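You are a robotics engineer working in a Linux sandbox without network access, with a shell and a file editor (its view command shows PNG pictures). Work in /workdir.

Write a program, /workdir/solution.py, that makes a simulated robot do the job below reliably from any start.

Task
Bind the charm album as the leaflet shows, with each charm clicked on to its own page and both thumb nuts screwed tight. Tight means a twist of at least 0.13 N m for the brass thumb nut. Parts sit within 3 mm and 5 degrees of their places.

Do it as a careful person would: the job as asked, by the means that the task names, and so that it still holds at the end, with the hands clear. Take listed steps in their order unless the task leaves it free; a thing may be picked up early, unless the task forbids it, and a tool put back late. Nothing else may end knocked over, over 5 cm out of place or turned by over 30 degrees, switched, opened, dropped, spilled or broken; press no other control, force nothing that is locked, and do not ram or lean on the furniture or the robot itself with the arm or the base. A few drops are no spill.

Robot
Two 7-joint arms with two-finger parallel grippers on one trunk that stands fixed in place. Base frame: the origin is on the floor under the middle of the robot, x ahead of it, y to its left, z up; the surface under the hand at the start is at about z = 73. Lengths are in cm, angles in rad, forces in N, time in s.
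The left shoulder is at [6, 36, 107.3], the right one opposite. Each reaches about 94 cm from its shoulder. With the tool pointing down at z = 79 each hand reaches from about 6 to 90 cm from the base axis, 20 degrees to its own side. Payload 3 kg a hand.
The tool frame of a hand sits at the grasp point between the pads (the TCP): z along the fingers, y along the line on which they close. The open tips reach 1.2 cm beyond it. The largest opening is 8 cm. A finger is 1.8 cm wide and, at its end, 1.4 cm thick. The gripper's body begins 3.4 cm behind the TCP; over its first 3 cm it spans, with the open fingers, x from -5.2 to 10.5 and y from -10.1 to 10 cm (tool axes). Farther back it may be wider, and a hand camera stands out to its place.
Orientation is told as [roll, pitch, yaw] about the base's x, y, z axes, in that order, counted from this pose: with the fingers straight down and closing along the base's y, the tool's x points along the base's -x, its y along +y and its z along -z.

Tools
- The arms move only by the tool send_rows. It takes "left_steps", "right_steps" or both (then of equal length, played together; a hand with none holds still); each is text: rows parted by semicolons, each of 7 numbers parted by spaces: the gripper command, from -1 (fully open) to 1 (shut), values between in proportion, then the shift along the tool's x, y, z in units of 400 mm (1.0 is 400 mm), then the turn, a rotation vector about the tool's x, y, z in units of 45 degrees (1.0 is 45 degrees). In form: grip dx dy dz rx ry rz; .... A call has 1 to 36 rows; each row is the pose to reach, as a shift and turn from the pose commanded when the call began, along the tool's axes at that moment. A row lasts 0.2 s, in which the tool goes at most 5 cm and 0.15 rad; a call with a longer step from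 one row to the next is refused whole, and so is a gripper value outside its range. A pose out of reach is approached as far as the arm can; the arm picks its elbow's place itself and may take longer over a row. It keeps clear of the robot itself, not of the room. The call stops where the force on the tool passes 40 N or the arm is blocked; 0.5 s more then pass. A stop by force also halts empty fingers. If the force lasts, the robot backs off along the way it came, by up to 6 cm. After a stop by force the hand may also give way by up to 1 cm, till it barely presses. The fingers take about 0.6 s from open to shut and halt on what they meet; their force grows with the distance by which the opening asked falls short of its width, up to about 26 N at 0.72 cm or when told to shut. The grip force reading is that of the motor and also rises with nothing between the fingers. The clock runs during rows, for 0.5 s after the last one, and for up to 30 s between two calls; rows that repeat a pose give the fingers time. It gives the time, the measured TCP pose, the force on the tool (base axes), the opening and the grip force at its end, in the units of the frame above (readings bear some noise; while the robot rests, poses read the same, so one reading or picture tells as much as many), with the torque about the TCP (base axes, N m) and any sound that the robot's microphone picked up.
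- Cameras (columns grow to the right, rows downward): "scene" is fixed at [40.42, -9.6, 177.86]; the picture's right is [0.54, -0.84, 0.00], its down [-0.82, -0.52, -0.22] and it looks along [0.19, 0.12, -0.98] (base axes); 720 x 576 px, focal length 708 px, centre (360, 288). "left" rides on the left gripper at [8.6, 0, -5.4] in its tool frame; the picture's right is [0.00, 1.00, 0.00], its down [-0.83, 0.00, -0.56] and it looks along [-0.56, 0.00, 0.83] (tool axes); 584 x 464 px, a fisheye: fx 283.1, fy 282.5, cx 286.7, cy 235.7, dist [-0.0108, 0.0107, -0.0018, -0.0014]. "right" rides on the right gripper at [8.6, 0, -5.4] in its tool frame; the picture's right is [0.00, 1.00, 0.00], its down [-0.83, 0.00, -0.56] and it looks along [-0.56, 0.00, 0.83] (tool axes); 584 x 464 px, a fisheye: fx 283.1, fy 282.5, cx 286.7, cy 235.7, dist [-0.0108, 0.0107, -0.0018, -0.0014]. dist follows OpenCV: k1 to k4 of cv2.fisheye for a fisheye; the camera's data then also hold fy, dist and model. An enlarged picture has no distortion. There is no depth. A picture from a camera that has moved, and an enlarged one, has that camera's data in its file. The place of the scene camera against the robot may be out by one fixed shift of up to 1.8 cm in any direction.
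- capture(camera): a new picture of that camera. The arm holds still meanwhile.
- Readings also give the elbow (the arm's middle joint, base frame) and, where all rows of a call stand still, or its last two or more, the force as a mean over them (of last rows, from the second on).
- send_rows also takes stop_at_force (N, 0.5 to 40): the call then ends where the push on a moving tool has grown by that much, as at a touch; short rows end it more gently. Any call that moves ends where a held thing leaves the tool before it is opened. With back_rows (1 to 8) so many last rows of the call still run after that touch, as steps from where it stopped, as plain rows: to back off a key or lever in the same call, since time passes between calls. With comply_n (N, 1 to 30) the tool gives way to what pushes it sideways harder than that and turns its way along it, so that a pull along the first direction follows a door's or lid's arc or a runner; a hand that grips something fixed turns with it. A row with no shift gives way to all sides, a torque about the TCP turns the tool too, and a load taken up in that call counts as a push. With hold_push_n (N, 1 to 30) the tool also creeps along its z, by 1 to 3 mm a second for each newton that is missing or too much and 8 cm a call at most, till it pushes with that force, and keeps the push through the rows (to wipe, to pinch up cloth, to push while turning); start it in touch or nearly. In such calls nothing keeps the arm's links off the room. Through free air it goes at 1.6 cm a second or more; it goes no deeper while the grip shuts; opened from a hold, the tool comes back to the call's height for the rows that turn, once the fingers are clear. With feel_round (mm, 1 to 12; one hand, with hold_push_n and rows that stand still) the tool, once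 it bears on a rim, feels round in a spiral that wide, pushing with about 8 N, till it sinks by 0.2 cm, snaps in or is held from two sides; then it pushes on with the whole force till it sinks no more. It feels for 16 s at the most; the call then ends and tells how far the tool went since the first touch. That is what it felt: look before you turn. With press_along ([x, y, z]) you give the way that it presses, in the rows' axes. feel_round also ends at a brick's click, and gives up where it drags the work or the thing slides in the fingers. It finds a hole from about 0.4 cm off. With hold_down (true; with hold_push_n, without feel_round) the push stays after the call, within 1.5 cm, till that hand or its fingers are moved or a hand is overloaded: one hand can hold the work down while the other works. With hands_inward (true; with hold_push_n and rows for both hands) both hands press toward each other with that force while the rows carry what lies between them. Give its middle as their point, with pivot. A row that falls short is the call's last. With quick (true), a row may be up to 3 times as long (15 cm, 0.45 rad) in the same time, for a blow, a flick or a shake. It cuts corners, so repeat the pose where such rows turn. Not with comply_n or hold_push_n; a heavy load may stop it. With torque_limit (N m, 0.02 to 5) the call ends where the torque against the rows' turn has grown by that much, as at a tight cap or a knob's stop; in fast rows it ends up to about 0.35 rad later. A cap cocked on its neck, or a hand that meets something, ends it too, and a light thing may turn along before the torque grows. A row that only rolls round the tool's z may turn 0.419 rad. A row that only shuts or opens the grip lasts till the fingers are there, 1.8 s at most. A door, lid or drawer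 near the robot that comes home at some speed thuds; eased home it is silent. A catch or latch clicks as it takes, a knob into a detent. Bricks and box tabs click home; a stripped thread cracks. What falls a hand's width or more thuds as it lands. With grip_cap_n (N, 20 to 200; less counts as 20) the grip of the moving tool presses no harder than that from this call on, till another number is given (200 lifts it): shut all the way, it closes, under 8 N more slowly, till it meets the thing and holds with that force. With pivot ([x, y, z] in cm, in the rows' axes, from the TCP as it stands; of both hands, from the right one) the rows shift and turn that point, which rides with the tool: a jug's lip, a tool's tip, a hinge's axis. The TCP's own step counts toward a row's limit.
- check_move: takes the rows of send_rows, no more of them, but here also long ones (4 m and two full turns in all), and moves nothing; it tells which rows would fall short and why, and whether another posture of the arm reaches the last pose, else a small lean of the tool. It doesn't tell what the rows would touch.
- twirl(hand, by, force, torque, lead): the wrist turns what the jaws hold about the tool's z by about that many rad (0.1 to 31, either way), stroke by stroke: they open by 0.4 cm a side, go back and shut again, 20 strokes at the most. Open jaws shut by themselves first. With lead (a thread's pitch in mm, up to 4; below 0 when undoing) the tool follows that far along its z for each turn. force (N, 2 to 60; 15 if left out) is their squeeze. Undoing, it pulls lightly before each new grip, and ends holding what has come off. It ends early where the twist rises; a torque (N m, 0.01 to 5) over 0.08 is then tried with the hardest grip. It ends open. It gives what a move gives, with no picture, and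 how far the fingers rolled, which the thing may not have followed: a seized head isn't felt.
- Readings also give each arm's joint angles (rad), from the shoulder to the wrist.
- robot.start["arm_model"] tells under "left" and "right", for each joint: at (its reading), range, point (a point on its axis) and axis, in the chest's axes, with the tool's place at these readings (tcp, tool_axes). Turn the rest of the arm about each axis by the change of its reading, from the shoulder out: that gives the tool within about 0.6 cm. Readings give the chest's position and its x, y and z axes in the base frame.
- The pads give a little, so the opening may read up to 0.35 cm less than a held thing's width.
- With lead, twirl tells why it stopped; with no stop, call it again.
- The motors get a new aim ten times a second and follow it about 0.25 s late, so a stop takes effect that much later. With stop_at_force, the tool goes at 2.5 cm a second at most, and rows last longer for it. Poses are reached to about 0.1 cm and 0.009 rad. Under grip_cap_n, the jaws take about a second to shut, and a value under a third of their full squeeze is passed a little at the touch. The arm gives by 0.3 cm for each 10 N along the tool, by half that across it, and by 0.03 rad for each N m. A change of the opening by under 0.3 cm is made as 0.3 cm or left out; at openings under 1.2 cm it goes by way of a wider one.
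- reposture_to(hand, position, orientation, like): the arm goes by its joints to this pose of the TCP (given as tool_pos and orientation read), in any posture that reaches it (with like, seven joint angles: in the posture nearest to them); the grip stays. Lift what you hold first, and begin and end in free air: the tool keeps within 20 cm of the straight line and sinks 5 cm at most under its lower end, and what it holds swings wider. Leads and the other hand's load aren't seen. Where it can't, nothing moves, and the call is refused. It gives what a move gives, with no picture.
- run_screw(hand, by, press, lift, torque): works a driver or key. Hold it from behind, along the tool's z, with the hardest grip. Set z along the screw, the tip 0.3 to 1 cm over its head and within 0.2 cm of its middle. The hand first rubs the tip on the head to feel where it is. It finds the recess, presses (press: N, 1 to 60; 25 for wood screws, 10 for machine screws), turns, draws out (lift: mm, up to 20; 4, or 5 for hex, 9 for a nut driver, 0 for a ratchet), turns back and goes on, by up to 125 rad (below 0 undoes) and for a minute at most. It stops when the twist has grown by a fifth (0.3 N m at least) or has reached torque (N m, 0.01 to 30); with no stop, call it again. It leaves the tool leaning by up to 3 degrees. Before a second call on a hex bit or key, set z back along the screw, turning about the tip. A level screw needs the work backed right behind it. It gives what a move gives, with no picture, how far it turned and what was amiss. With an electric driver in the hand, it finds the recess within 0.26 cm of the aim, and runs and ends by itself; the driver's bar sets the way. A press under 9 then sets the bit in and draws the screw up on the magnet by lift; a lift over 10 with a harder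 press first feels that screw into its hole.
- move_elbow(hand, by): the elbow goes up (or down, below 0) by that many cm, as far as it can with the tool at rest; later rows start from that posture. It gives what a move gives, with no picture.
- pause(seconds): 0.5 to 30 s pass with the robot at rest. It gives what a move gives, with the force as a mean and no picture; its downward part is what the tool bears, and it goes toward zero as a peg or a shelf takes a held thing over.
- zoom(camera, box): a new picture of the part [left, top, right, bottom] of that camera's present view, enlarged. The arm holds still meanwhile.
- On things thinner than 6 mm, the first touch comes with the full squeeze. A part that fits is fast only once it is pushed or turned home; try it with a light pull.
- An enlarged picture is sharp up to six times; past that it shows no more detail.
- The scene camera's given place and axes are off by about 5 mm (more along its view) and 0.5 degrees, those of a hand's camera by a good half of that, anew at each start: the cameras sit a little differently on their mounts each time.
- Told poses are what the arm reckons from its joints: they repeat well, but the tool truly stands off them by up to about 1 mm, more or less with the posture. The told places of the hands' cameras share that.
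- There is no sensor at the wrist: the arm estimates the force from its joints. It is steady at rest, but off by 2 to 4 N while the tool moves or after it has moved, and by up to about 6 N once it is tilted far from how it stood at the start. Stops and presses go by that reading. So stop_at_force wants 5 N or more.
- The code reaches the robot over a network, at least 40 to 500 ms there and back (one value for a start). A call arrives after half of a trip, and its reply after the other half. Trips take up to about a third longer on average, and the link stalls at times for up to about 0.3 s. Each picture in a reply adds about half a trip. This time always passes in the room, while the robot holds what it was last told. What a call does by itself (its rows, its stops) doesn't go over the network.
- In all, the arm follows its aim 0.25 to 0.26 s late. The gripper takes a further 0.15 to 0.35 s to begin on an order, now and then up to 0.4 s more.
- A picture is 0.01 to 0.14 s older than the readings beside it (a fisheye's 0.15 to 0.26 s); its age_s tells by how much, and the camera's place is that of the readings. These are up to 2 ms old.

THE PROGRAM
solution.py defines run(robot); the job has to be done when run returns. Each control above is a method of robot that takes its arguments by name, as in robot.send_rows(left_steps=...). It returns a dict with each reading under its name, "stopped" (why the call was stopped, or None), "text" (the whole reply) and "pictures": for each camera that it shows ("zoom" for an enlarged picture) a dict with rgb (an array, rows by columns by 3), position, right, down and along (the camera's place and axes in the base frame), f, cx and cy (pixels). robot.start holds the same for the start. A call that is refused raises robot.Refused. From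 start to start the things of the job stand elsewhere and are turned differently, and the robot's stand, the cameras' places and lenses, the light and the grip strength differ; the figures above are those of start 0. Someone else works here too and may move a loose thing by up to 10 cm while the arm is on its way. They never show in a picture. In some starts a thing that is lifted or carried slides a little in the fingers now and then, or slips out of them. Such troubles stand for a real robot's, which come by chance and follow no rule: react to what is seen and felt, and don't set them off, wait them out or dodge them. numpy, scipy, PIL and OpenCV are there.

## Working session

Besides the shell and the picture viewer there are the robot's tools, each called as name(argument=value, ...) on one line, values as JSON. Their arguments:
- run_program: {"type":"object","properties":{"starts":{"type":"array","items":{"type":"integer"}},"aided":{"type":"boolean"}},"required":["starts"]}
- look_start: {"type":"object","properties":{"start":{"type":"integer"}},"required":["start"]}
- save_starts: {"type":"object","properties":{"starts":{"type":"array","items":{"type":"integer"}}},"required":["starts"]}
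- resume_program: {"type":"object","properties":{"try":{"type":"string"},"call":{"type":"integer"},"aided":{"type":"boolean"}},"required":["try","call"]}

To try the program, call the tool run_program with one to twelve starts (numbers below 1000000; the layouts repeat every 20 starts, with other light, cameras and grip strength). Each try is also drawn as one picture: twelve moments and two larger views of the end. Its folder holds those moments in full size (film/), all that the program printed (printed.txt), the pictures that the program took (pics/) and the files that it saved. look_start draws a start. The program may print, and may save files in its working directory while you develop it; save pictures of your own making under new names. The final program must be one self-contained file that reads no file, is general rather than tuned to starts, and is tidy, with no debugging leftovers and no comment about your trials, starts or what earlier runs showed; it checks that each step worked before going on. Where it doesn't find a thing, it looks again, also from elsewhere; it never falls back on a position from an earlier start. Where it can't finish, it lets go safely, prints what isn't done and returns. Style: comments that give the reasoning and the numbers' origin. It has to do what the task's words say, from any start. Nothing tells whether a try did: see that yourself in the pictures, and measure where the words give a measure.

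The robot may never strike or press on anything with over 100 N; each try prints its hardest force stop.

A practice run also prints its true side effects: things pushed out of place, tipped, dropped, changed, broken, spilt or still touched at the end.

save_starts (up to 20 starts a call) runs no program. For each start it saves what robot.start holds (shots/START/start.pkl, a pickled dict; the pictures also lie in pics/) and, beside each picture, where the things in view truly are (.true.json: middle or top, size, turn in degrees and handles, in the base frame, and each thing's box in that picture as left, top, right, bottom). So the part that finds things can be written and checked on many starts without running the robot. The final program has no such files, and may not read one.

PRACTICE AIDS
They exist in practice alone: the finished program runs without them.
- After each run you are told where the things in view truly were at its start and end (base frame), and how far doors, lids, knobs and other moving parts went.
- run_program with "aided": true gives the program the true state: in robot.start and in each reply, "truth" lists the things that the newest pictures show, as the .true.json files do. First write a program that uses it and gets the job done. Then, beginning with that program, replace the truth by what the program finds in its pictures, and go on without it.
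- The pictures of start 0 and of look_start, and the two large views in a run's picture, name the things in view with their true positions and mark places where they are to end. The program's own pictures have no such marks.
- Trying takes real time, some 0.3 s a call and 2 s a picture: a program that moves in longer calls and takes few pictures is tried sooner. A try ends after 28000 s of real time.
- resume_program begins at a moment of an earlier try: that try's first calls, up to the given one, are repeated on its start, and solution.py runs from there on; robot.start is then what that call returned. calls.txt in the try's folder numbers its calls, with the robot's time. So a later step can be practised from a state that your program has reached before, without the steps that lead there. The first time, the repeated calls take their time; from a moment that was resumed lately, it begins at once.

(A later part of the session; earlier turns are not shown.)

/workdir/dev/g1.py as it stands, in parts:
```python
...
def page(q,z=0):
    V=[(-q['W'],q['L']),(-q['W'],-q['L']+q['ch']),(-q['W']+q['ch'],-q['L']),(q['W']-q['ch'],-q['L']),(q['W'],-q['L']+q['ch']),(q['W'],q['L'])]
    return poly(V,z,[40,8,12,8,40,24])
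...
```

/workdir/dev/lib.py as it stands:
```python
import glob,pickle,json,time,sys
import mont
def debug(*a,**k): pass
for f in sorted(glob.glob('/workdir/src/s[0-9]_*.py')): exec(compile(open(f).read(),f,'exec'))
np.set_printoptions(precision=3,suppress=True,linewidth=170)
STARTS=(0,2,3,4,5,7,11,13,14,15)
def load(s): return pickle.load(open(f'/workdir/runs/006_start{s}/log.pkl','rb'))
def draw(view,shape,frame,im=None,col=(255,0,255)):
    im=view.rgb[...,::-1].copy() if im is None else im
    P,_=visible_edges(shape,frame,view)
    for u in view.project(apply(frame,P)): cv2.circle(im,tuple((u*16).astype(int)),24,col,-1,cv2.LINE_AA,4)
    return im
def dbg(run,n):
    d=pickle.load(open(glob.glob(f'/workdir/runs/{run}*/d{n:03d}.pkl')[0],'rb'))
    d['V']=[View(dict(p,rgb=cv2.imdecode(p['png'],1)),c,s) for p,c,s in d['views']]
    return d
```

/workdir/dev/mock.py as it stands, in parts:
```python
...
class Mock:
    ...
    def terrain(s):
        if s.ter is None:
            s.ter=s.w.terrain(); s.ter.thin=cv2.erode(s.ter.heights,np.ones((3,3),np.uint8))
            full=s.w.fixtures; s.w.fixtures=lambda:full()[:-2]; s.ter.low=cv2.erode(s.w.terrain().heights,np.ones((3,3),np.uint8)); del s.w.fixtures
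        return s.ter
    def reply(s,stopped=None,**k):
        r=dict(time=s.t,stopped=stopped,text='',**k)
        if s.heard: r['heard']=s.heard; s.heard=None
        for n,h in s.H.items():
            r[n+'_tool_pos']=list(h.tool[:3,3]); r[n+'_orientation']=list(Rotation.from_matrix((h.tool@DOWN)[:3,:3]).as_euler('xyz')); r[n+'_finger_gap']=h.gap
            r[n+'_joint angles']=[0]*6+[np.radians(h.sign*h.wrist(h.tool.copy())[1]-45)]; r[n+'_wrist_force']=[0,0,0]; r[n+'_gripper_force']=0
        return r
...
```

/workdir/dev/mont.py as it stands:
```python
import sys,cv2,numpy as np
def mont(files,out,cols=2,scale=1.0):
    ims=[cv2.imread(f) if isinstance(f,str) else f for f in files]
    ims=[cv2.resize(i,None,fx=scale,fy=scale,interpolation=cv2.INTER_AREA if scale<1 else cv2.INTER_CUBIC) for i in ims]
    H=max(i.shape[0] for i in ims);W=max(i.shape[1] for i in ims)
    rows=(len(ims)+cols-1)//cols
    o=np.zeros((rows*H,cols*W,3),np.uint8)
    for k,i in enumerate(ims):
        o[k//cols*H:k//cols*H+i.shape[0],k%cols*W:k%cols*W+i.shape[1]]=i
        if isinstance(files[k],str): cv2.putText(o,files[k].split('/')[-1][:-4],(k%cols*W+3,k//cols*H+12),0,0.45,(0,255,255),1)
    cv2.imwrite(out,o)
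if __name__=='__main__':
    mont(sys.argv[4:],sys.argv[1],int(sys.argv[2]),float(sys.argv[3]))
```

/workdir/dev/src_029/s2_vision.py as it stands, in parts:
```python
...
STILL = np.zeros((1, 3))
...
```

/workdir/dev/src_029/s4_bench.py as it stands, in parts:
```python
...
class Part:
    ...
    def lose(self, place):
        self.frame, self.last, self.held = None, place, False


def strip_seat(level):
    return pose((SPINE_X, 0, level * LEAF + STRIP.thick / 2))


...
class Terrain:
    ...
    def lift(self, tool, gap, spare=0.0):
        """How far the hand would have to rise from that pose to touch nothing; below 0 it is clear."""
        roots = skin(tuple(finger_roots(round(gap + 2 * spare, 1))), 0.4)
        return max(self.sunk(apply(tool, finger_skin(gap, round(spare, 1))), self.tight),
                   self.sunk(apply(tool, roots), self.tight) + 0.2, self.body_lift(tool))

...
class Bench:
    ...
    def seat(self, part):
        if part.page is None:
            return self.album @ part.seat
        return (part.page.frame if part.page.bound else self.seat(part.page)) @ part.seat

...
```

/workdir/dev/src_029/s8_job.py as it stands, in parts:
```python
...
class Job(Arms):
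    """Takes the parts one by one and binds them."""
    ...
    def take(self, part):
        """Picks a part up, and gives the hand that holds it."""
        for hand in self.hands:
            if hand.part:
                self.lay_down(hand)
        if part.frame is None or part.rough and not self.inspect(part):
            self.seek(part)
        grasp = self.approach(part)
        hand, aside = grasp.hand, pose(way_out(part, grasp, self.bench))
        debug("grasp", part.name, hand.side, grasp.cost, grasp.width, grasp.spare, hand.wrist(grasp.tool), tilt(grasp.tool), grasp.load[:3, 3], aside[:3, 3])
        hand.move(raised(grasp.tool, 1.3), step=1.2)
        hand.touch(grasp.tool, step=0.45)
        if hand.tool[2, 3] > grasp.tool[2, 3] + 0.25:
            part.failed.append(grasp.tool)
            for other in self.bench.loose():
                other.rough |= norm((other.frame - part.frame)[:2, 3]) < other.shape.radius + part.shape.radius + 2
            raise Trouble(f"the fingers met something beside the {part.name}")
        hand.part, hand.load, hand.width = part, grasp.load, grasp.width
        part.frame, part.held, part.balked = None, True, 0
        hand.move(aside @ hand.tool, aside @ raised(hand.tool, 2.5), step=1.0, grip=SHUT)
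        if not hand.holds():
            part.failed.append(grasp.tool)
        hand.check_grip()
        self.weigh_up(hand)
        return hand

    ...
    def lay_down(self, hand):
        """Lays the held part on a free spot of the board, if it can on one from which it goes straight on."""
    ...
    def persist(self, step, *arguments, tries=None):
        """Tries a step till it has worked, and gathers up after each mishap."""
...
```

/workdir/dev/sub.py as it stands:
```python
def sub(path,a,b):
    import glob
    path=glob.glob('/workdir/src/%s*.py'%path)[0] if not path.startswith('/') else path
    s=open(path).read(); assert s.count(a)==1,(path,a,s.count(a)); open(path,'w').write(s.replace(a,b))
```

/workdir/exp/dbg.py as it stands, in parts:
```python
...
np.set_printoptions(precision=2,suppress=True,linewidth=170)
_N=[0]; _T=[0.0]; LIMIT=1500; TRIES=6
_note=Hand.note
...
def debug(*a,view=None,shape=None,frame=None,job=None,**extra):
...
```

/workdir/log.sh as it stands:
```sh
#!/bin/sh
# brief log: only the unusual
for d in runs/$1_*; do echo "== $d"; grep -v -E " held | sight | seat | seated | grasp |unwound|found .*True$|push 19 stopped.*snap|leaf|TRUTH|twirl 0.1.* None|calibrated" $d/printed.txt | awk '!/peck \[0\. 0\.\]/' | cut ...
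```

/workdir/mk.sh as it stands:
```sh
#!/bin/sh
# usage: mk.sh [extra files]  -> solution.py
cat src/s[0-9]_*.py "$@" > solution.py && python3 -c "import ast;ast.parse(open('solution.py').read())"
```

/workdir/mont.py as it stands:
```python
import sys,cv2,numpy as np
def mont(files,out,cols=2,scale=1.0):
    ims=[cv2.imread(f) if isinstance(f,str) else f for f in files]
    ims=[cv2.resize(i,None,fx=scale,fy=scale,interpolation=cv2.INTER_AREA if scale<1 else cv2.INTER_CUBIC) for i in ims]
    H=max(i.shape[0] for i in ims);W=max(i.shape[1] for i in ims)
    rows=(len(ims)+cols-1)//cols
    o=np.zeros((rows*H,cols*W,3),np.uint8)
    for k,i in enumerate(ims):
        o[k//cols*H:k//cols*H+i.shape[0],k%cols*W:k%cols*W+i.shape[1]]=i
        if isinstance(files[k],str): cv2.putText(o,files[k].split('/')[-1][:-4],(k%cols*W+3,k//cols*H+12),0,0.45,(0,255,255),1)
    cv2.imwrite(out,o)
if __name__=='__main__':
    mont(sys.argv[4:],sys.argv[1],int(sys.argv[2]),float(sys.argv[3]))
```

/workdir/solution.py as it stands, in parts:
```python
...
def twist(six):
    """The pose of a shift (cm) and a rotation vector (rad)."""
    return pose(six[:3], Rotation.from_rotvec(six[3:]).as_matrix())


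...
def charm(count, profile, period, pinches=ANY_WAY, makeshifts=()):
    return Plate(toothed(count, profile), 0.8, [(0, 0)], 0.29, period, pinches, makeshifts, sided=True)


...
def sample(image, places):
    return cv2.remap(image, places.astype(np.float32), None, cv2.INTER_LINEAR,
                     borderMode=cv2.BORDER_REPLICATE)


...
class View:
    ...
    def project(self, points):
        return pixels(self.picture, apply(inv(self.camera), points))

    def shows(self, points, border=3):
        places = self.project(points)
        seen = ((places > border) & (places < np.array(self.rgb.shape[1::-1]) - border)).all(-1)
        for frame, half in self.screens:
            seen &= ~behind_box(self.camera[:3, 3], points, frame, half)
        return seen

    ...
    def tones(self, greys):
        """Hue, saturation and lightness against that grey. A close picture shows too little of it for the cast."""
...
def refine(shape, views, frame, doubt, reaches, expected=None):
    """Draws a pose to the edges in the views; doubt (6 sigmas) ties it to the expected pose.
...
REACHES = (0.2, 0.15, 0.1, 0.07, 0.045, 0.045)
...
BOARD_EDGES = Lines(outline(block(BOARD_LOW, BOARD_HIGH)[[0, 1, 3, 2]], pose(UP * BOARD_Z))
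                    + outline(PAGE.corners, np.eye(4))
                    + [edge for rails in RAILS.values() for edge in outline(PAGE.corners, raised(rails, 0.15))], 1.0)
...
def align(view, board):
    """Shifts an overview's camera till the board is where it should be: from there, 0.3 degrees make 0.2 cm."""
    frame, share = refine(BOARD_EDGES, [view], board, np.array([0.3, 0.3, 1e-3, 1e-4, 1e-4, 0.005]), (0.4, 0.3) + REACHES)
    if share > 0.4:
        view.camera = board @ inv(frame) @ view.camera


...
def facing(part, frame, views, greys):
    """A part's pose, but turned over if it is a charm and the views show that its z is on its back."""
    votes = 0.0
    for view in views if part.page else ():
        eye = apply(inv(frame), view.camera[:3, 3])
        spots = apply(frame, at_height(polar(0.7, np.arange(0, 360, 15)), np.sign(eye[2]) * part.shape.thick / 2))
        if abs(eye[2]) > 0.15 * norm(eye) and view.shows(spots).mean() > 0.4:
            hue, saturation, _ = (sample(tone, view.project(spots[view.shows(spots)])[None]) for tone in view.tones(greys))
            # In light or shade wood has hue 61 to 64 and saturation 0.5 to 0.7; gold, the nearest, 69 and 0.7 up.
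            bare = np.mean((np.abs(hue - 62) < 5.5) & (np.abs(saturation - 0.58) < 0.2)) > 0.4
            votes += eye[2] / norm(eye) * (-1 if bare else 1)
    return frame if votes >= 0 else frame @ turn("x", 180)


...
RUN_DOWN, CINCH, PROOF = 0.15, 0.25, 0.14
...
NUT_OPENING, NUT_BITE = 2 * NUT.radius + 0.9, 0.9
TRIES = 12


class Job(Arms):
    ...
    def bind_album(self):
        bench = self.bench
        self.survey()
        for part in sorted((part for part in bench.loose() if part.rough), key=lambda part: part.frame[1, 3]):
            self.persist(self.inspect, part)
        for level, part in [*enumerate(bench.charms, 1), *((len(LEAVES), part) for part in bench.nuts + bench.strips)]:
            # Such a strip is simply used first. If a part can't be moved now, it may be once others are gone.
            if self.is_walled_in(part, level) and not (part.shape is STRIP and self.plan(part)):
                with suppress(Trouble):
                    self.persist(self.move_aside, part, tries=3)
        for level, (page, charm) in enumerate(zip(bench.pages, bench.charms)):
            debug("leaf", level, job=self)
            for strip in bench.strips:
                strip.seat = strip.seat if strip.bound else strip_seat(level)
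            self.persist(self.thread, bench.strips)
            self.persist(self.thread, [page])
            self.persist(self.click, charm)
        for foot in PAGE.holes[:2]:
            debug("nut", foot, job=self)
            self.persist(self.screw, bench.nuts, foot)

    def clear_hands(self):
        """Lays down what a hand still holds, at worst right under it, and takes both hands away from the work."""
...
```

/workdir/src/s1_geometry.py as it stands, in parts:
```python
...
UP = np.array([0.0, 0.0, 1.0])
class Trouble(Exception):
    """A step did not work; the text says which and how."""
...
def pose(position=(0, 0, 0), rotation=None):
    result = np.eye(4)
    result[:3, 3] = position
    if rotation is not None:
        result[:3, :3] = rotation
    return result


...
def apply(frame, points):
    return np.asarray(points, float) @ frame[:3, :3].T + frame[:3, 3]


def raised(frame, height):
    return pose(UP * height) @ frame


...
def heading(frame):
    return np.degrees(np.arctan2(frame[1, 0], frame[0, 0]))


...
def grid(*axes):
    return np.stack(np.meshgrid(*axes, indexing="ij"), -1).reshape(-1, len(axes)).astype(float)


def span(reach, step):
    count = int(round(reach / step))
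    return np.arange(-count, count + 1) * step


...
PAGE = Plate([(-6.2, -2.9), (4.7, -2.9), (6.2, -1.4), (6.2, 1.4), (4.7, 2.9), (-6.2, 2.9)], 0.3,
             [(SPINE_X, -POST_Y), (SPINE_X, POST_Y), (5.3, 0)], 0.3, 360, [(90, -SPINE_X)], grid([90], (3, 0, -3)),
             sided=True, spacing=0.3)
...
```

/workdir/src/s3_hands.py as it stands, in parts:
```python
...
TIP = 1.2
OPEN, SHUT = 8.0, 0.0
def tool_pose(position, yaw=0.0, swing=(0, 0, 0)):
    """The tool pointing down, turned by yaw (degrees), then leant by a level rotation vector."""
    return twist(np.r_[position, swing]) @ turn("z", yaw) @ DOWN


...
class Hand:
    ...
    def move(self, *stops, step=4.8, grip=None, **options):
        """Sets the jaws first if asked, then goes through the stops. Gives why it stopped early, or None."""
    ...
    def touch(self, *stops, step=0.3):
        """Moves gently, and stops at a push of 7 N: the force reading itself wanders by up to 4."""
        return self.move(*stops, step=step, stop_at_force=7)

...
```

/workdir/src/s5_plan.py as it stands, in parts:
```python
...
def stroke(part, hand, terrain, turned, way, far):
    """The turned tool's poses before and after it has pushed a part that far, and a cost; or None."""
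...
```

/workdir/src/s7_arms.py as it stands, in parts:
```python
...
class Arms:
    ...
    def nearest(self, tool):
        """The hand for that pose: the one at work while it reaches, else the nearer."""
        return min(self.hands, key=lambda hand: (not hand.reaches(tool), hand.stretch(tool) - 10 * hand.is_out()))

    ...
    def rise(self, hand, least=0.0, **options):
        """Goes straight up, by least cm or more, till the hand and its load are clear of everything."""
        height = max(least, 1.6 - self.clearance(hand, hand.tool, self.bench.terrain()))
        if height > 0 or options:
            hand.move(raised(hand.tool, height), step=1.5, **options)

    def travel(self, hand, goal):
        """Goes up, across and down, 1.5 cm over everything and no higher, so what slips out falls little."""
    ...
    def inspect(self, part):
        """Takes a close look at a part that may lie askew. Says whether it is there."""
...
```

```bash
cd /workdir/dev && python3 - <<'EOF'
from sub import sub
sub('s7','''        if share < 0.45:
            raise Trouble(f"the place for the {hand.part.name} can't be made out")
        # Two views''','''        # Two views''')
sub('s7','''REACHES, expected) for view in views]
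''','''REACHES, expected) for view in views]
        if max(share, min(fits for _, fits in alone)) < 0.45:
            raise Trouble(f"the place for the {hand.part.name} can't be made out")
''')
EOF
sed -n '/def find_seat/,$p' ../src/s7_arms.py; cat ../runs/02[4-9]*/printed.txt ../runs/030*/printed.txt | grep -A1 " rock " | grep -v "^--" | paste - - | tr -d '[]' | awk '{print $3,"dz",$6,"h",$7,"F",$(NF-5),$(NF-4),$(NF-3),"->",$NF}' | column -t | head -70
```

```text
    def find_seat(self, hand, stance):
        """Measures what the held part goes on to: the back cover has play in its jig, and a page on the posts."""
        bench, page = self.bench, hand.part.page
        album = levelled(bench.album, bench.board[2, 3])
        if page:
            shape, expected, doubt = PAGE, levelled(page.frame, (album @ page.seat)[2, 3]), LEVEL * (1, 1, 1, 4, 4, 1)
            points = apply(expected, PAGE.solid[PAGE.solid[:, 0] > -2])
            spine = pose((SPINE_X, 0, 0))
            frames = [expected @ spine @ turn("z", yaw) @ inv(spine) for yaw in span(3, 1.5)]
        else:
            feet = [foot for foot in PAGE.holes[:2]
                    if not any(nut.bound and np.allclose(nut.seat[:2, 3], foot) for nut in bench.nuts)]
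            shape, expected = Posts(feet, bench.stack()), album @ pose(Posts.ORIGIN)
            # The jig keeps the album's heading better than two posts, only 4 cm apart, can tell it.
            doubt, frames = LEVEL * (1, 1, 1, 1, 1, 0.006), [expected]
            heights = np.linspace(max(bench.stack(), 2.5), POST_HEIGHT, 5)
            points = apply(album, np.vstack([at_height(feet, height) for height in heights]))
        views = self.looks(hand, points, stance, 2)
        frame, share = locate(shape, views, frames, grid(span(0.5, 0.05), span(0.5, 0.05), span(0.15, 0.05)),
                              doubt, 0.05, guess=expected)
        debug("seat", share, change(expected, frame), view=views, shape=shape, frame=frame)
        # Two views may disagree by a millimetre, which slanting ones turn into a wrong height and place.
        # So the fit is moved half way to where each view alone puts it at the known height.
        alone = [refine(shape, [view], frame, doubt * (1, 1, 0.02, 1, 1, 1), REACHES, expected) for view in views]
        if max(share, min(fits for _, fits in alone)) < 0.45:
            raise Trouble(f"the place for the {hand.part.name} can't be made out")
        frame = frame @ twist(np.mean([untwist(inv(frame) @ one) * (fits > 0.6) for one, fits in alone], 0) / 2)
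        if page:
            page.frame = levelled(frame, (frame @ hand.part.seat)[2, 3] - hand.part.seat[2, 3])
        else:
            bench.album = frame @ pose(-Posts.ORIGIN)bash: column: command not found
```

save_starts(starts=[307])

```text
shots/307: start.pkl, pics/000_scene.true.json, pics/000_right.true.json, pics/000_left.true.json
```

```bash
cd /workdir && cat > exp/pin.py <<'EOF'

def run(robot):
    st=pickle.load(open('/workdir/shots/307/start.pkl','rb'))
    robot.start={**st,**{k:v for k,v in robot.start.items() if k!='pictures'}}
    S=pickle.load(open('/workdir/runs/029_start307/state_0080.pkl','rb'))
    J=Job(robot); b=J.bench
    b.board,b.album,b.leaflet=S['board'],S['album'],S['leaflet']
    for p,d in zip(b.parts,S['parts']): vars(p).update(d)
    for h,d in zip(J.hands,S['hands']): vars(h).update(d); h.opening=h.gap
    s=min(b.strips,key=lambda s:norm(apply(inv(b.board),s.frame[:3,3])-(-24.5,-18.5,0))) if 0 else min(b.strips,key=lambda s:norm(apply(inv(b.board),s.frame[:3,3])-(-2,-14,0)))
    s.seat=strip_seat(0); s.frame=b.seat(s); s.bound=True
    b.pages[0].lose(apply(b.board,(15,5,0)))
    try:
        J.persist(J.thread,[b.pages[0]])
    except Trouble as t: print('gave up',t)
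    for part,off,way in ((b.nuts[0],0,(1,0,0)),(b.charms[2],1.0,(0,1,0))):
        way=b.board[:3,:3]@way
        tool=tool_pose(part.frame[:3,3]+UP*(part.shape.thick/2+TIP)+off*way,heading(b.board)+90); hand=J.nearest(tool); hand.opening=SHUT
        J.travel(hand,raised(tool,1.5)); hand.touch(raised(tool,-.3)); debug('on top',(hand.tool-tool)[:3,3],hand.reply[hand.side+'_wrist_force'])
        was=part.frame; t0=hand.tool
        print(hand.move(pose(3*way)@hand.tool,step=.4,hold_push_n=5)); debug('dragged',(hand.tool-t0)[:3,3],hand.reply[hand.side+'_wrist_force'])
        part.frame=pose(1.5*way)@part.frame; J.rise(hand,1.0); J.inspect(part)
        if part.frame is not None: debug('moved',part.name,(part.frame-was)[:3,3])
EOF
./mk.sh exp/dbg.py exp/pin.py; sed -n 63,72p runs/029_start307/calls.txt; grep -n "grasp spine strip" runs/029_start307/printed.txt; python3 - <<'EOF'
import sys,os; os.chdir('/workdir/dev'); sys.path.insert(0,'.')
from lib import *
d=dbg('029_start307',4); S=pickle.load(open('/workdir/runs/029_start307/state_0080.pkl','rb')); print(apply(inv(S['board']),d['frame'][:3,3]))
EOF
```

```text
63 110.3 s send_rows
64 110.4 s zoom
65 111.8 s send_rows
66 113.2 s send_rows
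67 115.8 s send_rows
68 116.0 s zoom
69 118.1 s send_rows
70 119.5 s send_rows
71 121.2 s send_rows
72 122.2 s send_rows
23:  84      grasp spine strip right 5.34 5.8 0.7 [90.2   6.19] 0.04 [0.  0.  0.9] [0.4 0.  0. ]
[-8.992 -3.038 -0.125]
```

```bash
cd /workdir && sed -i 's/s=min(b.strips,key=lambda s:norm(apply(inv(b.board),s.frame\[:3,3\])-(-24.5,-18.5,0))) if 0 else min/s=min/; s/(-2,-14,0)/(-9,-3,0)/' exp/pin.py && ./mk.sh exp/dbg.py exp/pin.py
```

```text
(no output)
```

resume_program(try="029_start307", call=72)

```text
start 307: the program ran to its end; ended at 240 s after 69 calls; force stops 1, the hardest at 40 N; side effects: none; picture: runs/032_start307/film.png
truly, at the start (base frame, cm): spine strip middle [42.4, 21.5, 73.9], turned 3.0 degrees; blue tag page middle [69.0, -23.0, 75.5], turned -90.0 degrees; spine strip middle [46.7, -1.0, 74.5], turned 81.0 degrees; yellow tag page middle [59.5, 17.0, 75.5], turned -90.0 degrees; spine strip middle [64.8, 28.9, 74.5], turned -47.0 degrees; green tag page middle [50.0, -23.0, 75.5], turned -90.0 degrees; spine strip middle [70.9, 6.8, 74.5], turned -70.0 degrees; pink tag page middle [69.0, 17.0, 75.5], turned -90.0 degrees; spine strip middle [57.9, 6.0, 74.5], turned 90.0 degrees; black album cover middle [59.5, -23.0, 75.5], turned -90.0 degrees; gold ring charm middle [64.3, 9.3, 74.5], turned 65.0 degrees; purple flower charm middle [73.2, -30.9, 74.5], turned 80.0 degrees; white hexagon charm middle [45.7, 14.7, 74.5], turned 173.0 degrees; teal sun charm middle [70.9, 31.1, 74.5], turned -123.0 degrees; red cog charm middle [44.0, -34.5, 74.5], turned 83.0 degrees; brass thumb nut middle [53.2, -3.3, 74.6], turned 110.0 degrees
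truly, at the end (base frame, cm): spine strip middle [42.4, 21.5, 73.9], turned 3.0 degrees; blue tag page middle [61.1, -2.9, 76.0], turned -90.0 degrees; spine strip middle [46.7, -1.0, 74.5], turned 81.0 degrees; yellow tag page middle [59.5, 17.0, 75.5], turned -90.0 degrees; spine strip middle [64.8, 28.9, 74.5], turned -47.0 degrees; green tag page middle [50.0, -23.0, 75.5], turned -90.0 degrees; spine strip middle [70.9, 6.8, 74.5], turned -70.0 degrees; pink tag page middle [69.0, 17.0, 75.5], turned -90.0 degrees; spine strip middle [61.0, 2.4, 75.1], turned 90.0 degrees; black album cover middle [59.5, -23.0, 75.5], turned -90.0 degrees; gold ring charm middle [64.3, 9.3, 74.5], turned 65.0 degrees; purple flower charm middle [73.2, -30.9, 74.5], turned 80.0 degrees; white hexagon charm middle [45.9, 14.7, 74.5], turned 173.0 degrees; teal sun charm middle [70.9, 31.1, 74.5], turned -123.0 degrees; red cog charm middle [44.0, -34.5, 74.5], turned 83.0 degrees; brass thumb nut middle [51.6, -8.5, 74.6], turned 114.0 degrees
 128 d001 seek blue page
 128      found blue page 0.93 [14.9   4.92 -0.03] 4.0 1.0 False
 135 d002 inspected blue page 0.61 0.61 14.2
 140 d003 sight blue page 0.81 [-0.03  0.02  0.12]
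 140      grasp blue page right 37.22 0.5 0.6 [  2.71 -57.11] 13.81 [0.  2.4 1.4] [0. 0. 0.]
 145 d004 held blue page 0.99 [-0.01  2.4   1.37] [ 0.    0.01  0.03 -0.26 -0.09 -0.15] 0.35 25.7
 145      lay down blue page [36.   -3.5  -0.45] 0.28
Trying again: the blue page has to be taken anew to go on the album.
 159 d005 sight blue page 0.93 [ 0.01 -0.01  0.05]
 159      grasp blue page right 5.17 5.8 0.7 [89.89 42.28] 0.01 [5.3 0.  1.1] [0. 0. 0.]
Trying again: the blue page is not in the right hand as it should be.
 175 d006 seek blue page
 175      found blue page 1.05 [35.88 -3.61 -0.45] 0.0 1.0 True
 180 d007 inspected blue page 0.94 0.76 0.0
 185 d008 sight blue page 0.93 [ 0.01 -0.03  0.08]
 185      grasp blue page right 9.17 5.8 0.7 [90.   42.27] 0.02 [ 5.3 -0.   1.1] [0. 0. 0.]
 190 d009 held blue page 0.96 [5.4  0.   1.15] [ 0.1  -0.   -0.05  0.35 -0.35 -0.04] 5.72 26.3
 196 d010 seat 0.95 [-0.02  0.07  0.07  0.06 -0.02  0.03]
 199 d011 held blue page 0.96 [5.4  0.   1.15] [-0.   -0.   -0.01 -0.09  0.02  0.01] 5.72 25.8
 204      peck [0. 0.] [0.04 0.  ] 1.19 5.55 1.18 [ 2.9 -0.9  2.1]
 204 d012 held blue page 0.87 [5.4  0.   1.15] [ 0.   -0.    0.    0.01  0.02 -0.  ] 5.72 26.0
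 209 d013 seated blue page 0.88 [ 0.02  0.01  0.05 -0.06  0.14 -0.05]
 215      on top [0.02 0.02 0.07] [1.1 0.8 1. ]
None
 218      dragged [ 0.03 -2.96 -0.03] [1.6 1.5 3.8]
 223 d014 inspected thumb nut 0.83 0.89 0.0
 223      moved thumb nut [ 0.19 -1.5   0.  ]
 233      on top [ 0.02 -0.05 -0.08] [ 0.1  1.3 -1.4]
stopped in row 3 (left hand): the force on the tool passed its limit at 40 N (the readings are from after the stop); the commanded pose is now the measured one
 235      dragged [ 0.31 -0.1   0.05] [ 0.9 -0.3  0.1]
 239 d015 inspected white hexagon 1.0 0.79 0.0
 239      moved white hexagon [ 0.13 -0.16  0.  ]
```

```bash
cd /workdir/dev && python3 - <<'EOF'
from sub import sub
sub('s8','''        hand.move(raised(grasp.tool, 1.3), step=1.2)
        hand.touch(grasp.tool, step=0.45)
''','''        hand.move(raised(grasp.tool, 1.3), step=1.2)
        # A page's wall is only 0.3 cm high, so tips that can't get under it go on till they touch.
        shallow = part.shape is PAGE and self.bench.terrain([part]).lift(grasp.tool, grasp.width) > -0.12
        hand.touch(raised(grasp.tool, -0.15 * shallow), step=0.45)
''')
EOF
cd .. && python3 - <<'EOF'
s=open('exp/pin.py').read(); s=s[:s.index('    for part,off,way')]
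s=s.replace('''    try:
        J.persist(J.thread,[b.pages[0]])''','''    try:
        for k in range(4):
            J.persist(lambda: J.lay_down(J.take(b.pages[0])))
        J.persist(J.thread,[b.pages[0]])''')
open('exp/pin.py','w').write(s)
EOF
./mk.sh exp/dbg.py exp/pin.py
```

```text
(no output)
```

resume_program(try="029_start307", call=72)

```text
start 307: the program ran to its end; ended at 220 s after 61 calls; force stops 0; side effects: none; picture: runs/033_start307/film.png
truly, at the start (base frame, cm): spine strip middle [42.4, 21.5, 73.9], turned 3.0 degrees; blue tag page middle [69.0, -23.0, 75.5], turned -90.0 degrees; spine strip middle [46.7, -1.0, 74.5], turned 81.0 degrees; yellow tag page middle [59.5, 17.0, 75.5], turned -90.0 degrees; spine strip middle [64.8, 28.9, 74.5], turned -47.0 degrees; green tag page middle [50.0, -23.0, 75.5], turned -90.0 degrees; spine strip middle [70.9, 6.8, 74.5], turned -70.0 degrees; pink tag page middle [69.0, 17.0, 75.5], turned -90.0 degrees; spine strip middle [57.9, 6.0, 74.5], turned 90.0 degrees; black album cover middle [59.5, -23.0, 75.5], turned -90.0 degrees; gold ring charm middle [64.3, 9.3, 74.5], turned 65.0 degrees; purple flower charm middle [73.2, -30.9, 74.5], turned 80.0 degrees; white hexagon charm middle [45.7, 14.7, 74.5], turned 173.0 degrees; teal sun charm middle [70.9, 31.1, 74.5], turned -123.0 degrees; red cog charm middle [44.0, -34.5, 74.5], turned 83.0 degrees; brass thumb nut middle [53.2, -3.3, 74.6], turned 110.0 degrees
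truly, at the end (base frame, cm): spine strip middle [42.4, 21.5, 73.9], turned 3.0 degrees; blue tag page middle [61.0, -3.0, 76.0], turned -90.0 degrees; spine strip middle [46.7, -1.0, 74.5], turned 81.0 degrees; yellow tag page middle [59.5, 17.0, 75.5], turned -90.0 degrees; spine strip middle [64.8, 28.9, 74.5], turned -47.0 degrees; green tag page middle [50.0, -23.0, 75.5], turned -90.0 degrees; spine strip middle [70.9, 6.8, 74.5], turned -70.0 degrees; pink tag page middle [69.0, 17.0, 75.5], turned -90.0 degrees; spine strip middle [61.0, 2.4, 75.1], turned 90.0 degrees; black album cover middle [59.5, -23.0, 75.5], turned -90.0 degrees; gold ring charm middle [64.3, 9.3, 74.5], turned 65.0 degrees; purple flower charm middle [73.2, -30.9, 74.5], turned 80.0 degrees; white hexagon charm middle [45.7, 14.7, 74.5], turned 173.0 degrees; teal sun charm middle [70.9, 31.1, 74.5], turned -123.0 degrees; red cog charm middle [44.0, -34.5, 74.5], turned 83.0 degrees; brass thumb nut middle [51.5, -6.9, 74.6], turned 114.0 degrees
 128 d001 seek blue page
 128      found blue page 0.95 [14.95  4.87  0.11] 3.1 1.0 False
 135 d002 inspected blue page 0.91 0.62 13.66
 139 d003 sight blue page 0.81 [-0.02  0.    0.01]
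 139      grasp blue page right 37.08 0.5 0.6 [  2.74 -57.07] 13.74 [0.  2.4 1.4] [0. 0. 0.]
 145 d004 held blue page 0.99 [0.04 2.4  1.35] [ 0.   -0.04  0.05 -0.13  0.03  0.02] 0.35 25.5
 145      lay down blue page [36.   -3.5  -0.45] 0.13
 156 d005 sight blue page 0.92 [-0.   -0.05  0.06]
 156      grasp blue page right 5.17 5.8 0.7 [89.86 42.29] 0.03 [ 5.3 -0.   1.1] [0. 0. 0.]
 162 d006 held blue page 0.96 [5.3  0.   0.99] [-0.   -0.    0.11  0.06 -0.46 -0.03] 5.7 25.9
 162      lay down blue page [36.   -5.   -0.45] 0.47
 169 d007 sight blue page 0.94 [-0.05  0.03  0.06]
 169      grasp blue page right 5.17 5.8 0.7 [89.86 42.12] 0.02 [5.3 0.  1.1] [0. 0. 0.]
 175 d008 held blue page 0.95 [ 5.31 -0.01  1.02] [ 0.01  0.01  0.08 -0.16  0.    0.05] 5.7 25.7
 175      lay down blue page [36.   -6.5  -0.45] 0.16
 182 d009 sight blue page 0.9 [-0.01 -0.01  0.05]
 182      grasp blue page right 5.17 5.8 0.7 [90.42 42.65] 0.02 [5.3 0.  1.1] [0. 0. 0.]
 188 d010 held blue page 0.95 [5.26 0.02 1.03] [-0.04 -0.02  0.07  0.1   0.03 -0.27] 5.7 25.9
 188      lay down blue page [36.   -8.   -0.45] 0.1
 195 d011 sight blue page 0.92 [ 0.03 -0.01  0.06]
 195      grasp blue page right 5.17 5.8 0.7 [89.71 41.86] 0.02 [ 5.3 -0.   1.1] [0. 0. 0.]
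 201 d012 held blue page 0.95 [ 5.29 -0.03  0.97] [-0.01  0.03  0.13 -0.2  -0.49  0.22] 5.7 25.7
 207 d013 seat 0.83 [-0.    0.04  0.09 -0.01 -0.03  0.08]
 210 d014 held blue page 0.96 [ 5.29 -0.02  0.97] [-0.   -0.01 -0.01  0.14  0.01 -0.05] 5.7 25.9
 215      peck [0. 0.] [-0.02 -0.06] 1.36 5.55 1.34 [2.1 1.1 1.5]
 215 d015 held blue page 0.9 [ 5.29 -0.02  0.97] [-0.    0.    0.   -0.04  0.02 -0.01] 5.7 26.4
 220 d016 seated blue page 0.88 [ 0.07 -0.02  0.04 -0.03  0.1  -0.  ]
```

```bash
cd /workdir/dev && python3 - <<'EOF'
from sub import sub
sub('s5','''def stroke(part, hand, terrain, turned, way, far):
    """The turned tool's poses before and after it has pushed a part that far, and a cost; or None."""''','''def stroke(part, hand, terrain, turned, shift, way, far):
    """A cost and the turned tool's poses before and after it has pushed a part that far, shift cm off centre."""''')
sub('s5','''    before = np.abs(aside) < max(0.5, np.ptp(front[:, 1]) / 2)
    offset = along.min() - 0.5 - front[:, 0].max(), -front[:, 1].mean(), heights.min() - tips[:, 2].min()
''','''    before = np.abs(aside - shift) < max(0.5, np.ptp(front[:, 1]) / 2)
    if not before.any():
        return None
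    offset = along.min() - 0.5 - front[:, 0].max(), shift - front[:, 1].mean(), heights.min() - tips[:, 2].min()
''')
sub('s5','''    bite = heights[before & (along < 0.3)].max() - ''','''    bite = heights[before & (along < 0.3)].max(initial=-np.inf) - ''')
sub('s5','''    The hand leans only where it has to, as between the album and the leaflet or at the end of its reach.
''','''    The hand leans only where it has to, as between the album and the leaflet or at the end of its reach,
    and pushes off centre only where that fails too, as beside the jig.
''')
sub('s5','''    for stances in (grid([0], [0]), grid(span(30, 7.5), span(16, 8))):
''','''    for stances in (STILL, grid(span(30, 7.5), span(16, 8), [0]), grid(span(30, 10), [0], (-1.1, -0.7, 0.7, 1.1))):
''')
sub('s5','''            for (lean, roll), yaw in''','''            for (lean, roll, shift), yaw in''')
sub('s5','''stroke(part, hand, terrain, turned, way, far)
                if''','''stroke(part, hand, terrain, turned, shift, way, far)
                if''')
EOF
(time python3 drop.py nut 80) > /tmp/a.txt 2>&1 & (python3 drop.py strip 100; python3 drop.py charm 100) > /tmp/b.txt 2>&1; wait; cat /tmp/a.txt /tmp/b.txt
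```

```text
2 shove s 13 lv 0 [-3.2 -4.  -0.1] yaw -37 pitch 0 roll 0
4 shove s 0 lv 0 [ 3.  -3.9 -0.1] yaw -145 pitch 0 roll 0
7 shove s 8 lv 2 [-8.  -0.7 -0.1] yaw 160 pitch 0 roll 0
24 shove s 5 lv 1 [-3.2 -4.2 -0.1] yaw 25 pitch 0 roll 0
26 X s 16 lv 3 [-7.5  0.2 -0.1] yaw -56 pitch 0 roll 0
31 shove s 9 lv 4 [-2.8 -4.2 -0.1] yaw 13 pitch 0 roll 0
34 shove s 11 lv 4 [ 2.4 -4.1 -0.1] yaw -46 pitch 0 roll 0
35 shove s 2 lv 3 [-2.2 -4.3 -0.1] yaw 82 pitch 0 roll 0
43 shove s 0 lv 0 [ 2.1 -4.6 -0.1] yaw -100 pitch 0 roll 0
45 shove s 14 lv 4 [ 2.6  4.1 -0.1] yaw 41 pitch 0 roll 0
57 shove s 9 lv 0 [-3.2 -4.1 -0.1] yaw -46 pitch 0 roll 0
78 shove s 9 lv 4 [-3.3 -4.1 -0.1] yaw -23 pitch 0 roll 0
nut {'direct': 53, 'rest': 15, 'shove': 11, 'X': 1}

real	2m0.330s
user	1m58.817s
sys	0m0.250s
5 shove s 15 lv 1 [-3.6 -1.3  1.5] yaw -177 pitch 0 roll 0
27 shove s 16 lv 3 [-9.1  1.8  0.2] yaw -136 pitch -29 roll 0
31 X s 15 lv 0 [-5.2  0.2  0.8] yaw 102 pitch 8 roll 5
46 X s 14 lv 2 [-4.2 -5.  -0.2] yaw 113 pitch 0 roll 0
55 shove s 13 lv 4 [-1.3 -8.8 -0.2] yaw 82 pitch 0 roll 0
69 shove s 7 lv 2 [-14.3   1.1   0.2] yaw 74 pitch -28 roll 0
75 X s 2 lv 0 [-7.   1.   0.8] yaw 22 pitch 0 roll 0
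96 X s 10 lv 1 [-5.  -0.3  1.5] yaw 110 pitch 0 roll 0
strip {'direct': 92, 'shove': 4, 'X': 4}
4 X s 0 lv 0 [-4.3 -0.7  1.5] yaw -162 pitch 0 roll 0
9 shove s 5 lv 1 [4.  4.5 0.4] yaw -61 pitch 25 roll 0
27 shove s 1 lv 2 [-2.9  4.5 -0.2] yaw 38 pitch 0 roll 0
47 shove s 12 lv 2 [ 1.8  4.5 -0.2] yaw -16 pitch 0 roll 0
53 shove s 7 lv 3 [-2.2  5.  -0.2] yaw -72 pitch 0 roll 0
92 shove s 19 lv 2 [ 2.1 -4.7 -0.2] yaw 136 pitch 0 roll 0
charm {'direct': 92, 'X': 1, 'rest': 2, 'shove': 5}
```

```bash
cd /workdir/dev && python3 - <<'EOF'
from sub import sub
sub('s8','''            except Trouble as trouble:
                print(f"Trying again: {trouble}.")
                last, self.upset = trouble, True
        raise last''','''            # A fit can also break down on a useless picture; the next try takes new ones.
            except (Trouble, ValueError, cv2.error) as trouble:
                print(f"Trying again: {trouble}.")
                last, self.upset = trouble, True
        raise Trouble(last)''')
EOF
cd .. && cat > fin.sh <<'EOF'
#!/bin/sh
# final build: no debug lines
cat src/s[0-9]_*.py | grep -v -E '^ *debug\(' | sed 's/tries=None/tries=TRIES/; s/range(tries or TRIES)/range(tries)/' > solution.py
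python3 -c "import ast;ast.parse(open('solution.py').read())"
EOF
chmod +x fin.sh; ./fin.sh; head -12 solution.py; awk 'length>120{print FILENAME": "FNR": "length}' solution.py; python3 -m pyflakes solution.py 2>&1 | head; python3 -m pycodestyle --max-line-length=120 solution.py 2>&1 | head -3; grep -n -i -E "debug|trial|start [0-9]|run [0-9]" solution.py; wc solution.py; ls src
```

```text
import re
from collections import namedtuple
from contextlib import suppress
from copy import copy
from functools import lru_cache
from itertools import islice, product

import cv2
import numpy as np
from numpy.linalg import inv, norm
from scipy.optimize import least_squares
from scipy.spatial.transform import Rotation
solution.py: 1308: 122
solution.py: 1328: 123
python3.13: No module named pyflakes
python3.13: No module named pycodestyle
  2179  14443 111840 solution.py
s1_geometry.py
s2_vision.py
s3_hands.py
s4_bench.py
s5_plan.py
s6_survey.py
s7_arms.py
s8_job.py
```

```bash
cd /workdir && python3 - <<'EOF'
import ast,collections
src=open('solution.py').read(); T=ast.parse(src)
loads=collections.Counter(n.id for n in ast.walk(T) if isinstance(n,ast.Name) and isinstance(n.ctx,ast.Load))
attrs=collections.Counter(n.attr for n in ast.walk(T) if isinstance(n,ast.Attribute) and isinstance(n.ctx,ast.Load))
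for n in T.body:
    names=[]
    if isinstance(n,(ast.FunctionDef,ast.ClassDef)): names=[n.name]
    elif isinstance(n,ast.Assign): names=[x.id for t in n.targets for x in ast.walk(t) if isinstance(x,ast.Name)]
    elif isinstance(n,(ast.Import,ast.ImportFrom)): names=[a.asname or a.name for a in n.names]
    for x in names:
        if not loads[x]: print('unused',x)
    if isinstance(n,ast.ClassDef):
        for m in n.body:
            if isinstance(m,ast.FunctionDef) and not attrs[m.name] and not m.name.startswith('__'): print('unused method',m.name)
for a in {n.attr for n in ast.walk(T) if isinstance(n,ast.Attribute) and isinstance(n.ctx,ast.Store)}:
    if not attrs[a]: print('unused attr',a)
for f in ast.walk(T):
    if isinstance(f,ast.FunctionDef):
        st={x.id for x in ast.walk(f) if isinstance(x,ast.Name) and isinstance(x.ctx,ast.Store)}|{a.arg for a in f.args.args}; ld={x.id for x in ast.walk(f) if isinstance(x,ast.Name) and isinstance(x.ctx,ast.Load)}
        u=st-ld-{'_','self'}
        if u: print(f.name,u)
EOF
```

```text
unused run
```

```bash
cd /workdir/dev && python3 - <<'EOF'
from sub import sub
sub('s1','''import re
from collections''','''"""Binds the charm album: five leaves of a spine strip, a page and its charm, then two thumb nuts.

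The hands' cameras are calibrated first. Parts are found by their colour and measured by fitting their edges;
grasps and ways are planned on a height map of the bench. Each part is measured again in the fingers and
checked on its seat, a charm also by its click and a nut by its twist. Lengths are in cm throughout.
"""

import re
from collections''')
sub('s8','tries=None','tries=TRIES'); sub('s8','range(tries or TRIES)','range(tries)')
sub('s8','''TRIES = 12
''','''# A mishap can cost a step three or four tries: to find the part, lay it down, take it anew and turn it over.
TRIES = 12
''')
sub('s6','''    frame, share = refine(BOARD_EDGES, [view], board, np.array([0.3, 0.3, 1e-3, 1e-4, 1e-4, 0.005]), (0.4, 0.3) + REACHES)
''','''    doubt = np.array([0.3, 0.3, 1e-3, 1e-4, 1e-4, 0.005])
    frame, share = refine(BOARD_EDGES, [view], board, doubt, (0.4, 0.3) + REACHES)
''')
sub('s6','''        if abs(eye[2]) > 0.15 * norm(eye) and view.shows(spots).mean() > 0.4:
            hue, saturation, _ = (sample(tone, view.project(spots[view.shows(spots)])[None]) for tone in view.tones(greys))
''','''        shown = view.shows(spots)
        if abs(eye[2]) > 0.15 * norm(eye) and shown.mean() > 0.4:
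            hue, saturation, _ = (sample(tone, view.project(spots[shown])[None]) for tone in view.tones(greys))
''')
sub('s8','''            self.persist(self.click, charm)
''','''            self.persist(self.click, charm)
            print(f"The {page.name} is on its strip, and the {charm.name} has clicked on to it.")
''')
sub('s8','''            self.persist(self.screw, bench.nuts, foot)
''','''            self.persist(self.screw, bench.nuts, foot)
            print(f"A thumb nut is down on the album and bears {PROOF} N m.")
''')
EOF
cd .. && sed -i "s/ | sed .*> solution.py/ > solution.py/" fin.sh && ./fin.sh && awk 'length>120{print FILENAME": "FNR": "length}' solution.py; sed -i 's/LIMIT=1500; TRIES=6/LIMIT=2200/' exp/dbg.py; sed -i 's/|calibrated"/|calibrated|has clicked"/' log.sh; cd dev;  (python3 mock.py 10 seed=3 tele=1 slip=0.01 > /tmp/a.txt 2>&1 &  FLIP=2 python3 mock.py 2 seed=4 tele=1 slip=0.01 > /tmp/b.txt 2>&1; wait; cat /tmp/a.txt /tmp/b.txt | grep -v -E "clicked|broke off"); cd ..; ./mk.sh exp/dbg.py
```

```text
      MOCK 50 teleport red cog
A thumb nut is down on the album and bears 0.14 N m.
A thumb nut is down on the album and bears 0.14 N m.
The album is bound and both nuts are tight.
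      MOCK 28 teleport green page
Trying again: the spine strip has to be taken anew to go on the album.
Trying again: the gold ring has to be taken anew to go on the album.
Trying again: the purple flower has to be taken anew to go on the album.
      MOCK 455 HIT hand None [-25.5   7.9   1.1] 7
Trying again: the black page has to be taken anew to go on the album.
      MOCK 577 HIT hand None [-15.3  -9.5   0.5] 7
      MOCK 662 handover [ 0.   -0.04  1.2 ] -1.0
Trying again: the thumb nut had to be turned over.
A thumb nut is down on the album and bears 0.14 N m.
A thumb nut is down on the album and bears 0.14 N m.
The album is bound and both nuts are tight.
```

```bash
cd /workdir && ls && cat mk.sh fin.sh log.sh && wc -l src/*.py solution.py && ls runs | tail -8
```

```text
base.py
dev
exp
fin.sh
log.sh
mk.sh
mont.py
pics
runs
shots
show.py
solution.py
src
start0
v
#!/bin/sh
# usage: mk.sh [extra files]  -> solution.py
cat src/s[0-9]_*.py "$@" > solution.py && python3 -c "import ast;ast.parse(open('solution.py').read())"
#!/bin/sh
# final build: no debug lines
cat src/s[0-9]_*.py | grep -v -E '^ *debug\(' > solution.py
python3 -c "import ast;ast.parse(open('solution.py').read())"
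#!/bin/sh
# brief log: only the unusual
for d in runs/$1_*; do echo "== $d"; grep -v -E " held | sight | seat | seated | grasp |unwound|found .*True$|push 19 stopped.*snap|leaf|TRUTH|twirl 0.1.* None|calibrated|has clicked" $d/printed.txt | awk '!/peck \[0\. 0\.\]/' | cut -c1-150; done
   241 src/s1_geometry.py
   278 src/s2_vision.py
   214 src/s3_hands.py
   209 src/s4_bench.py
   292 src/s5_plan.py
   223 src/s6_survey.py
   268 src/s7_arms.py
   490 src/s8_job.py
  2245 solution.py
  4460 total
029_start108
029_start109
029_start112
029_start307
030_start111
030_start307
032_start307
033_start307
```

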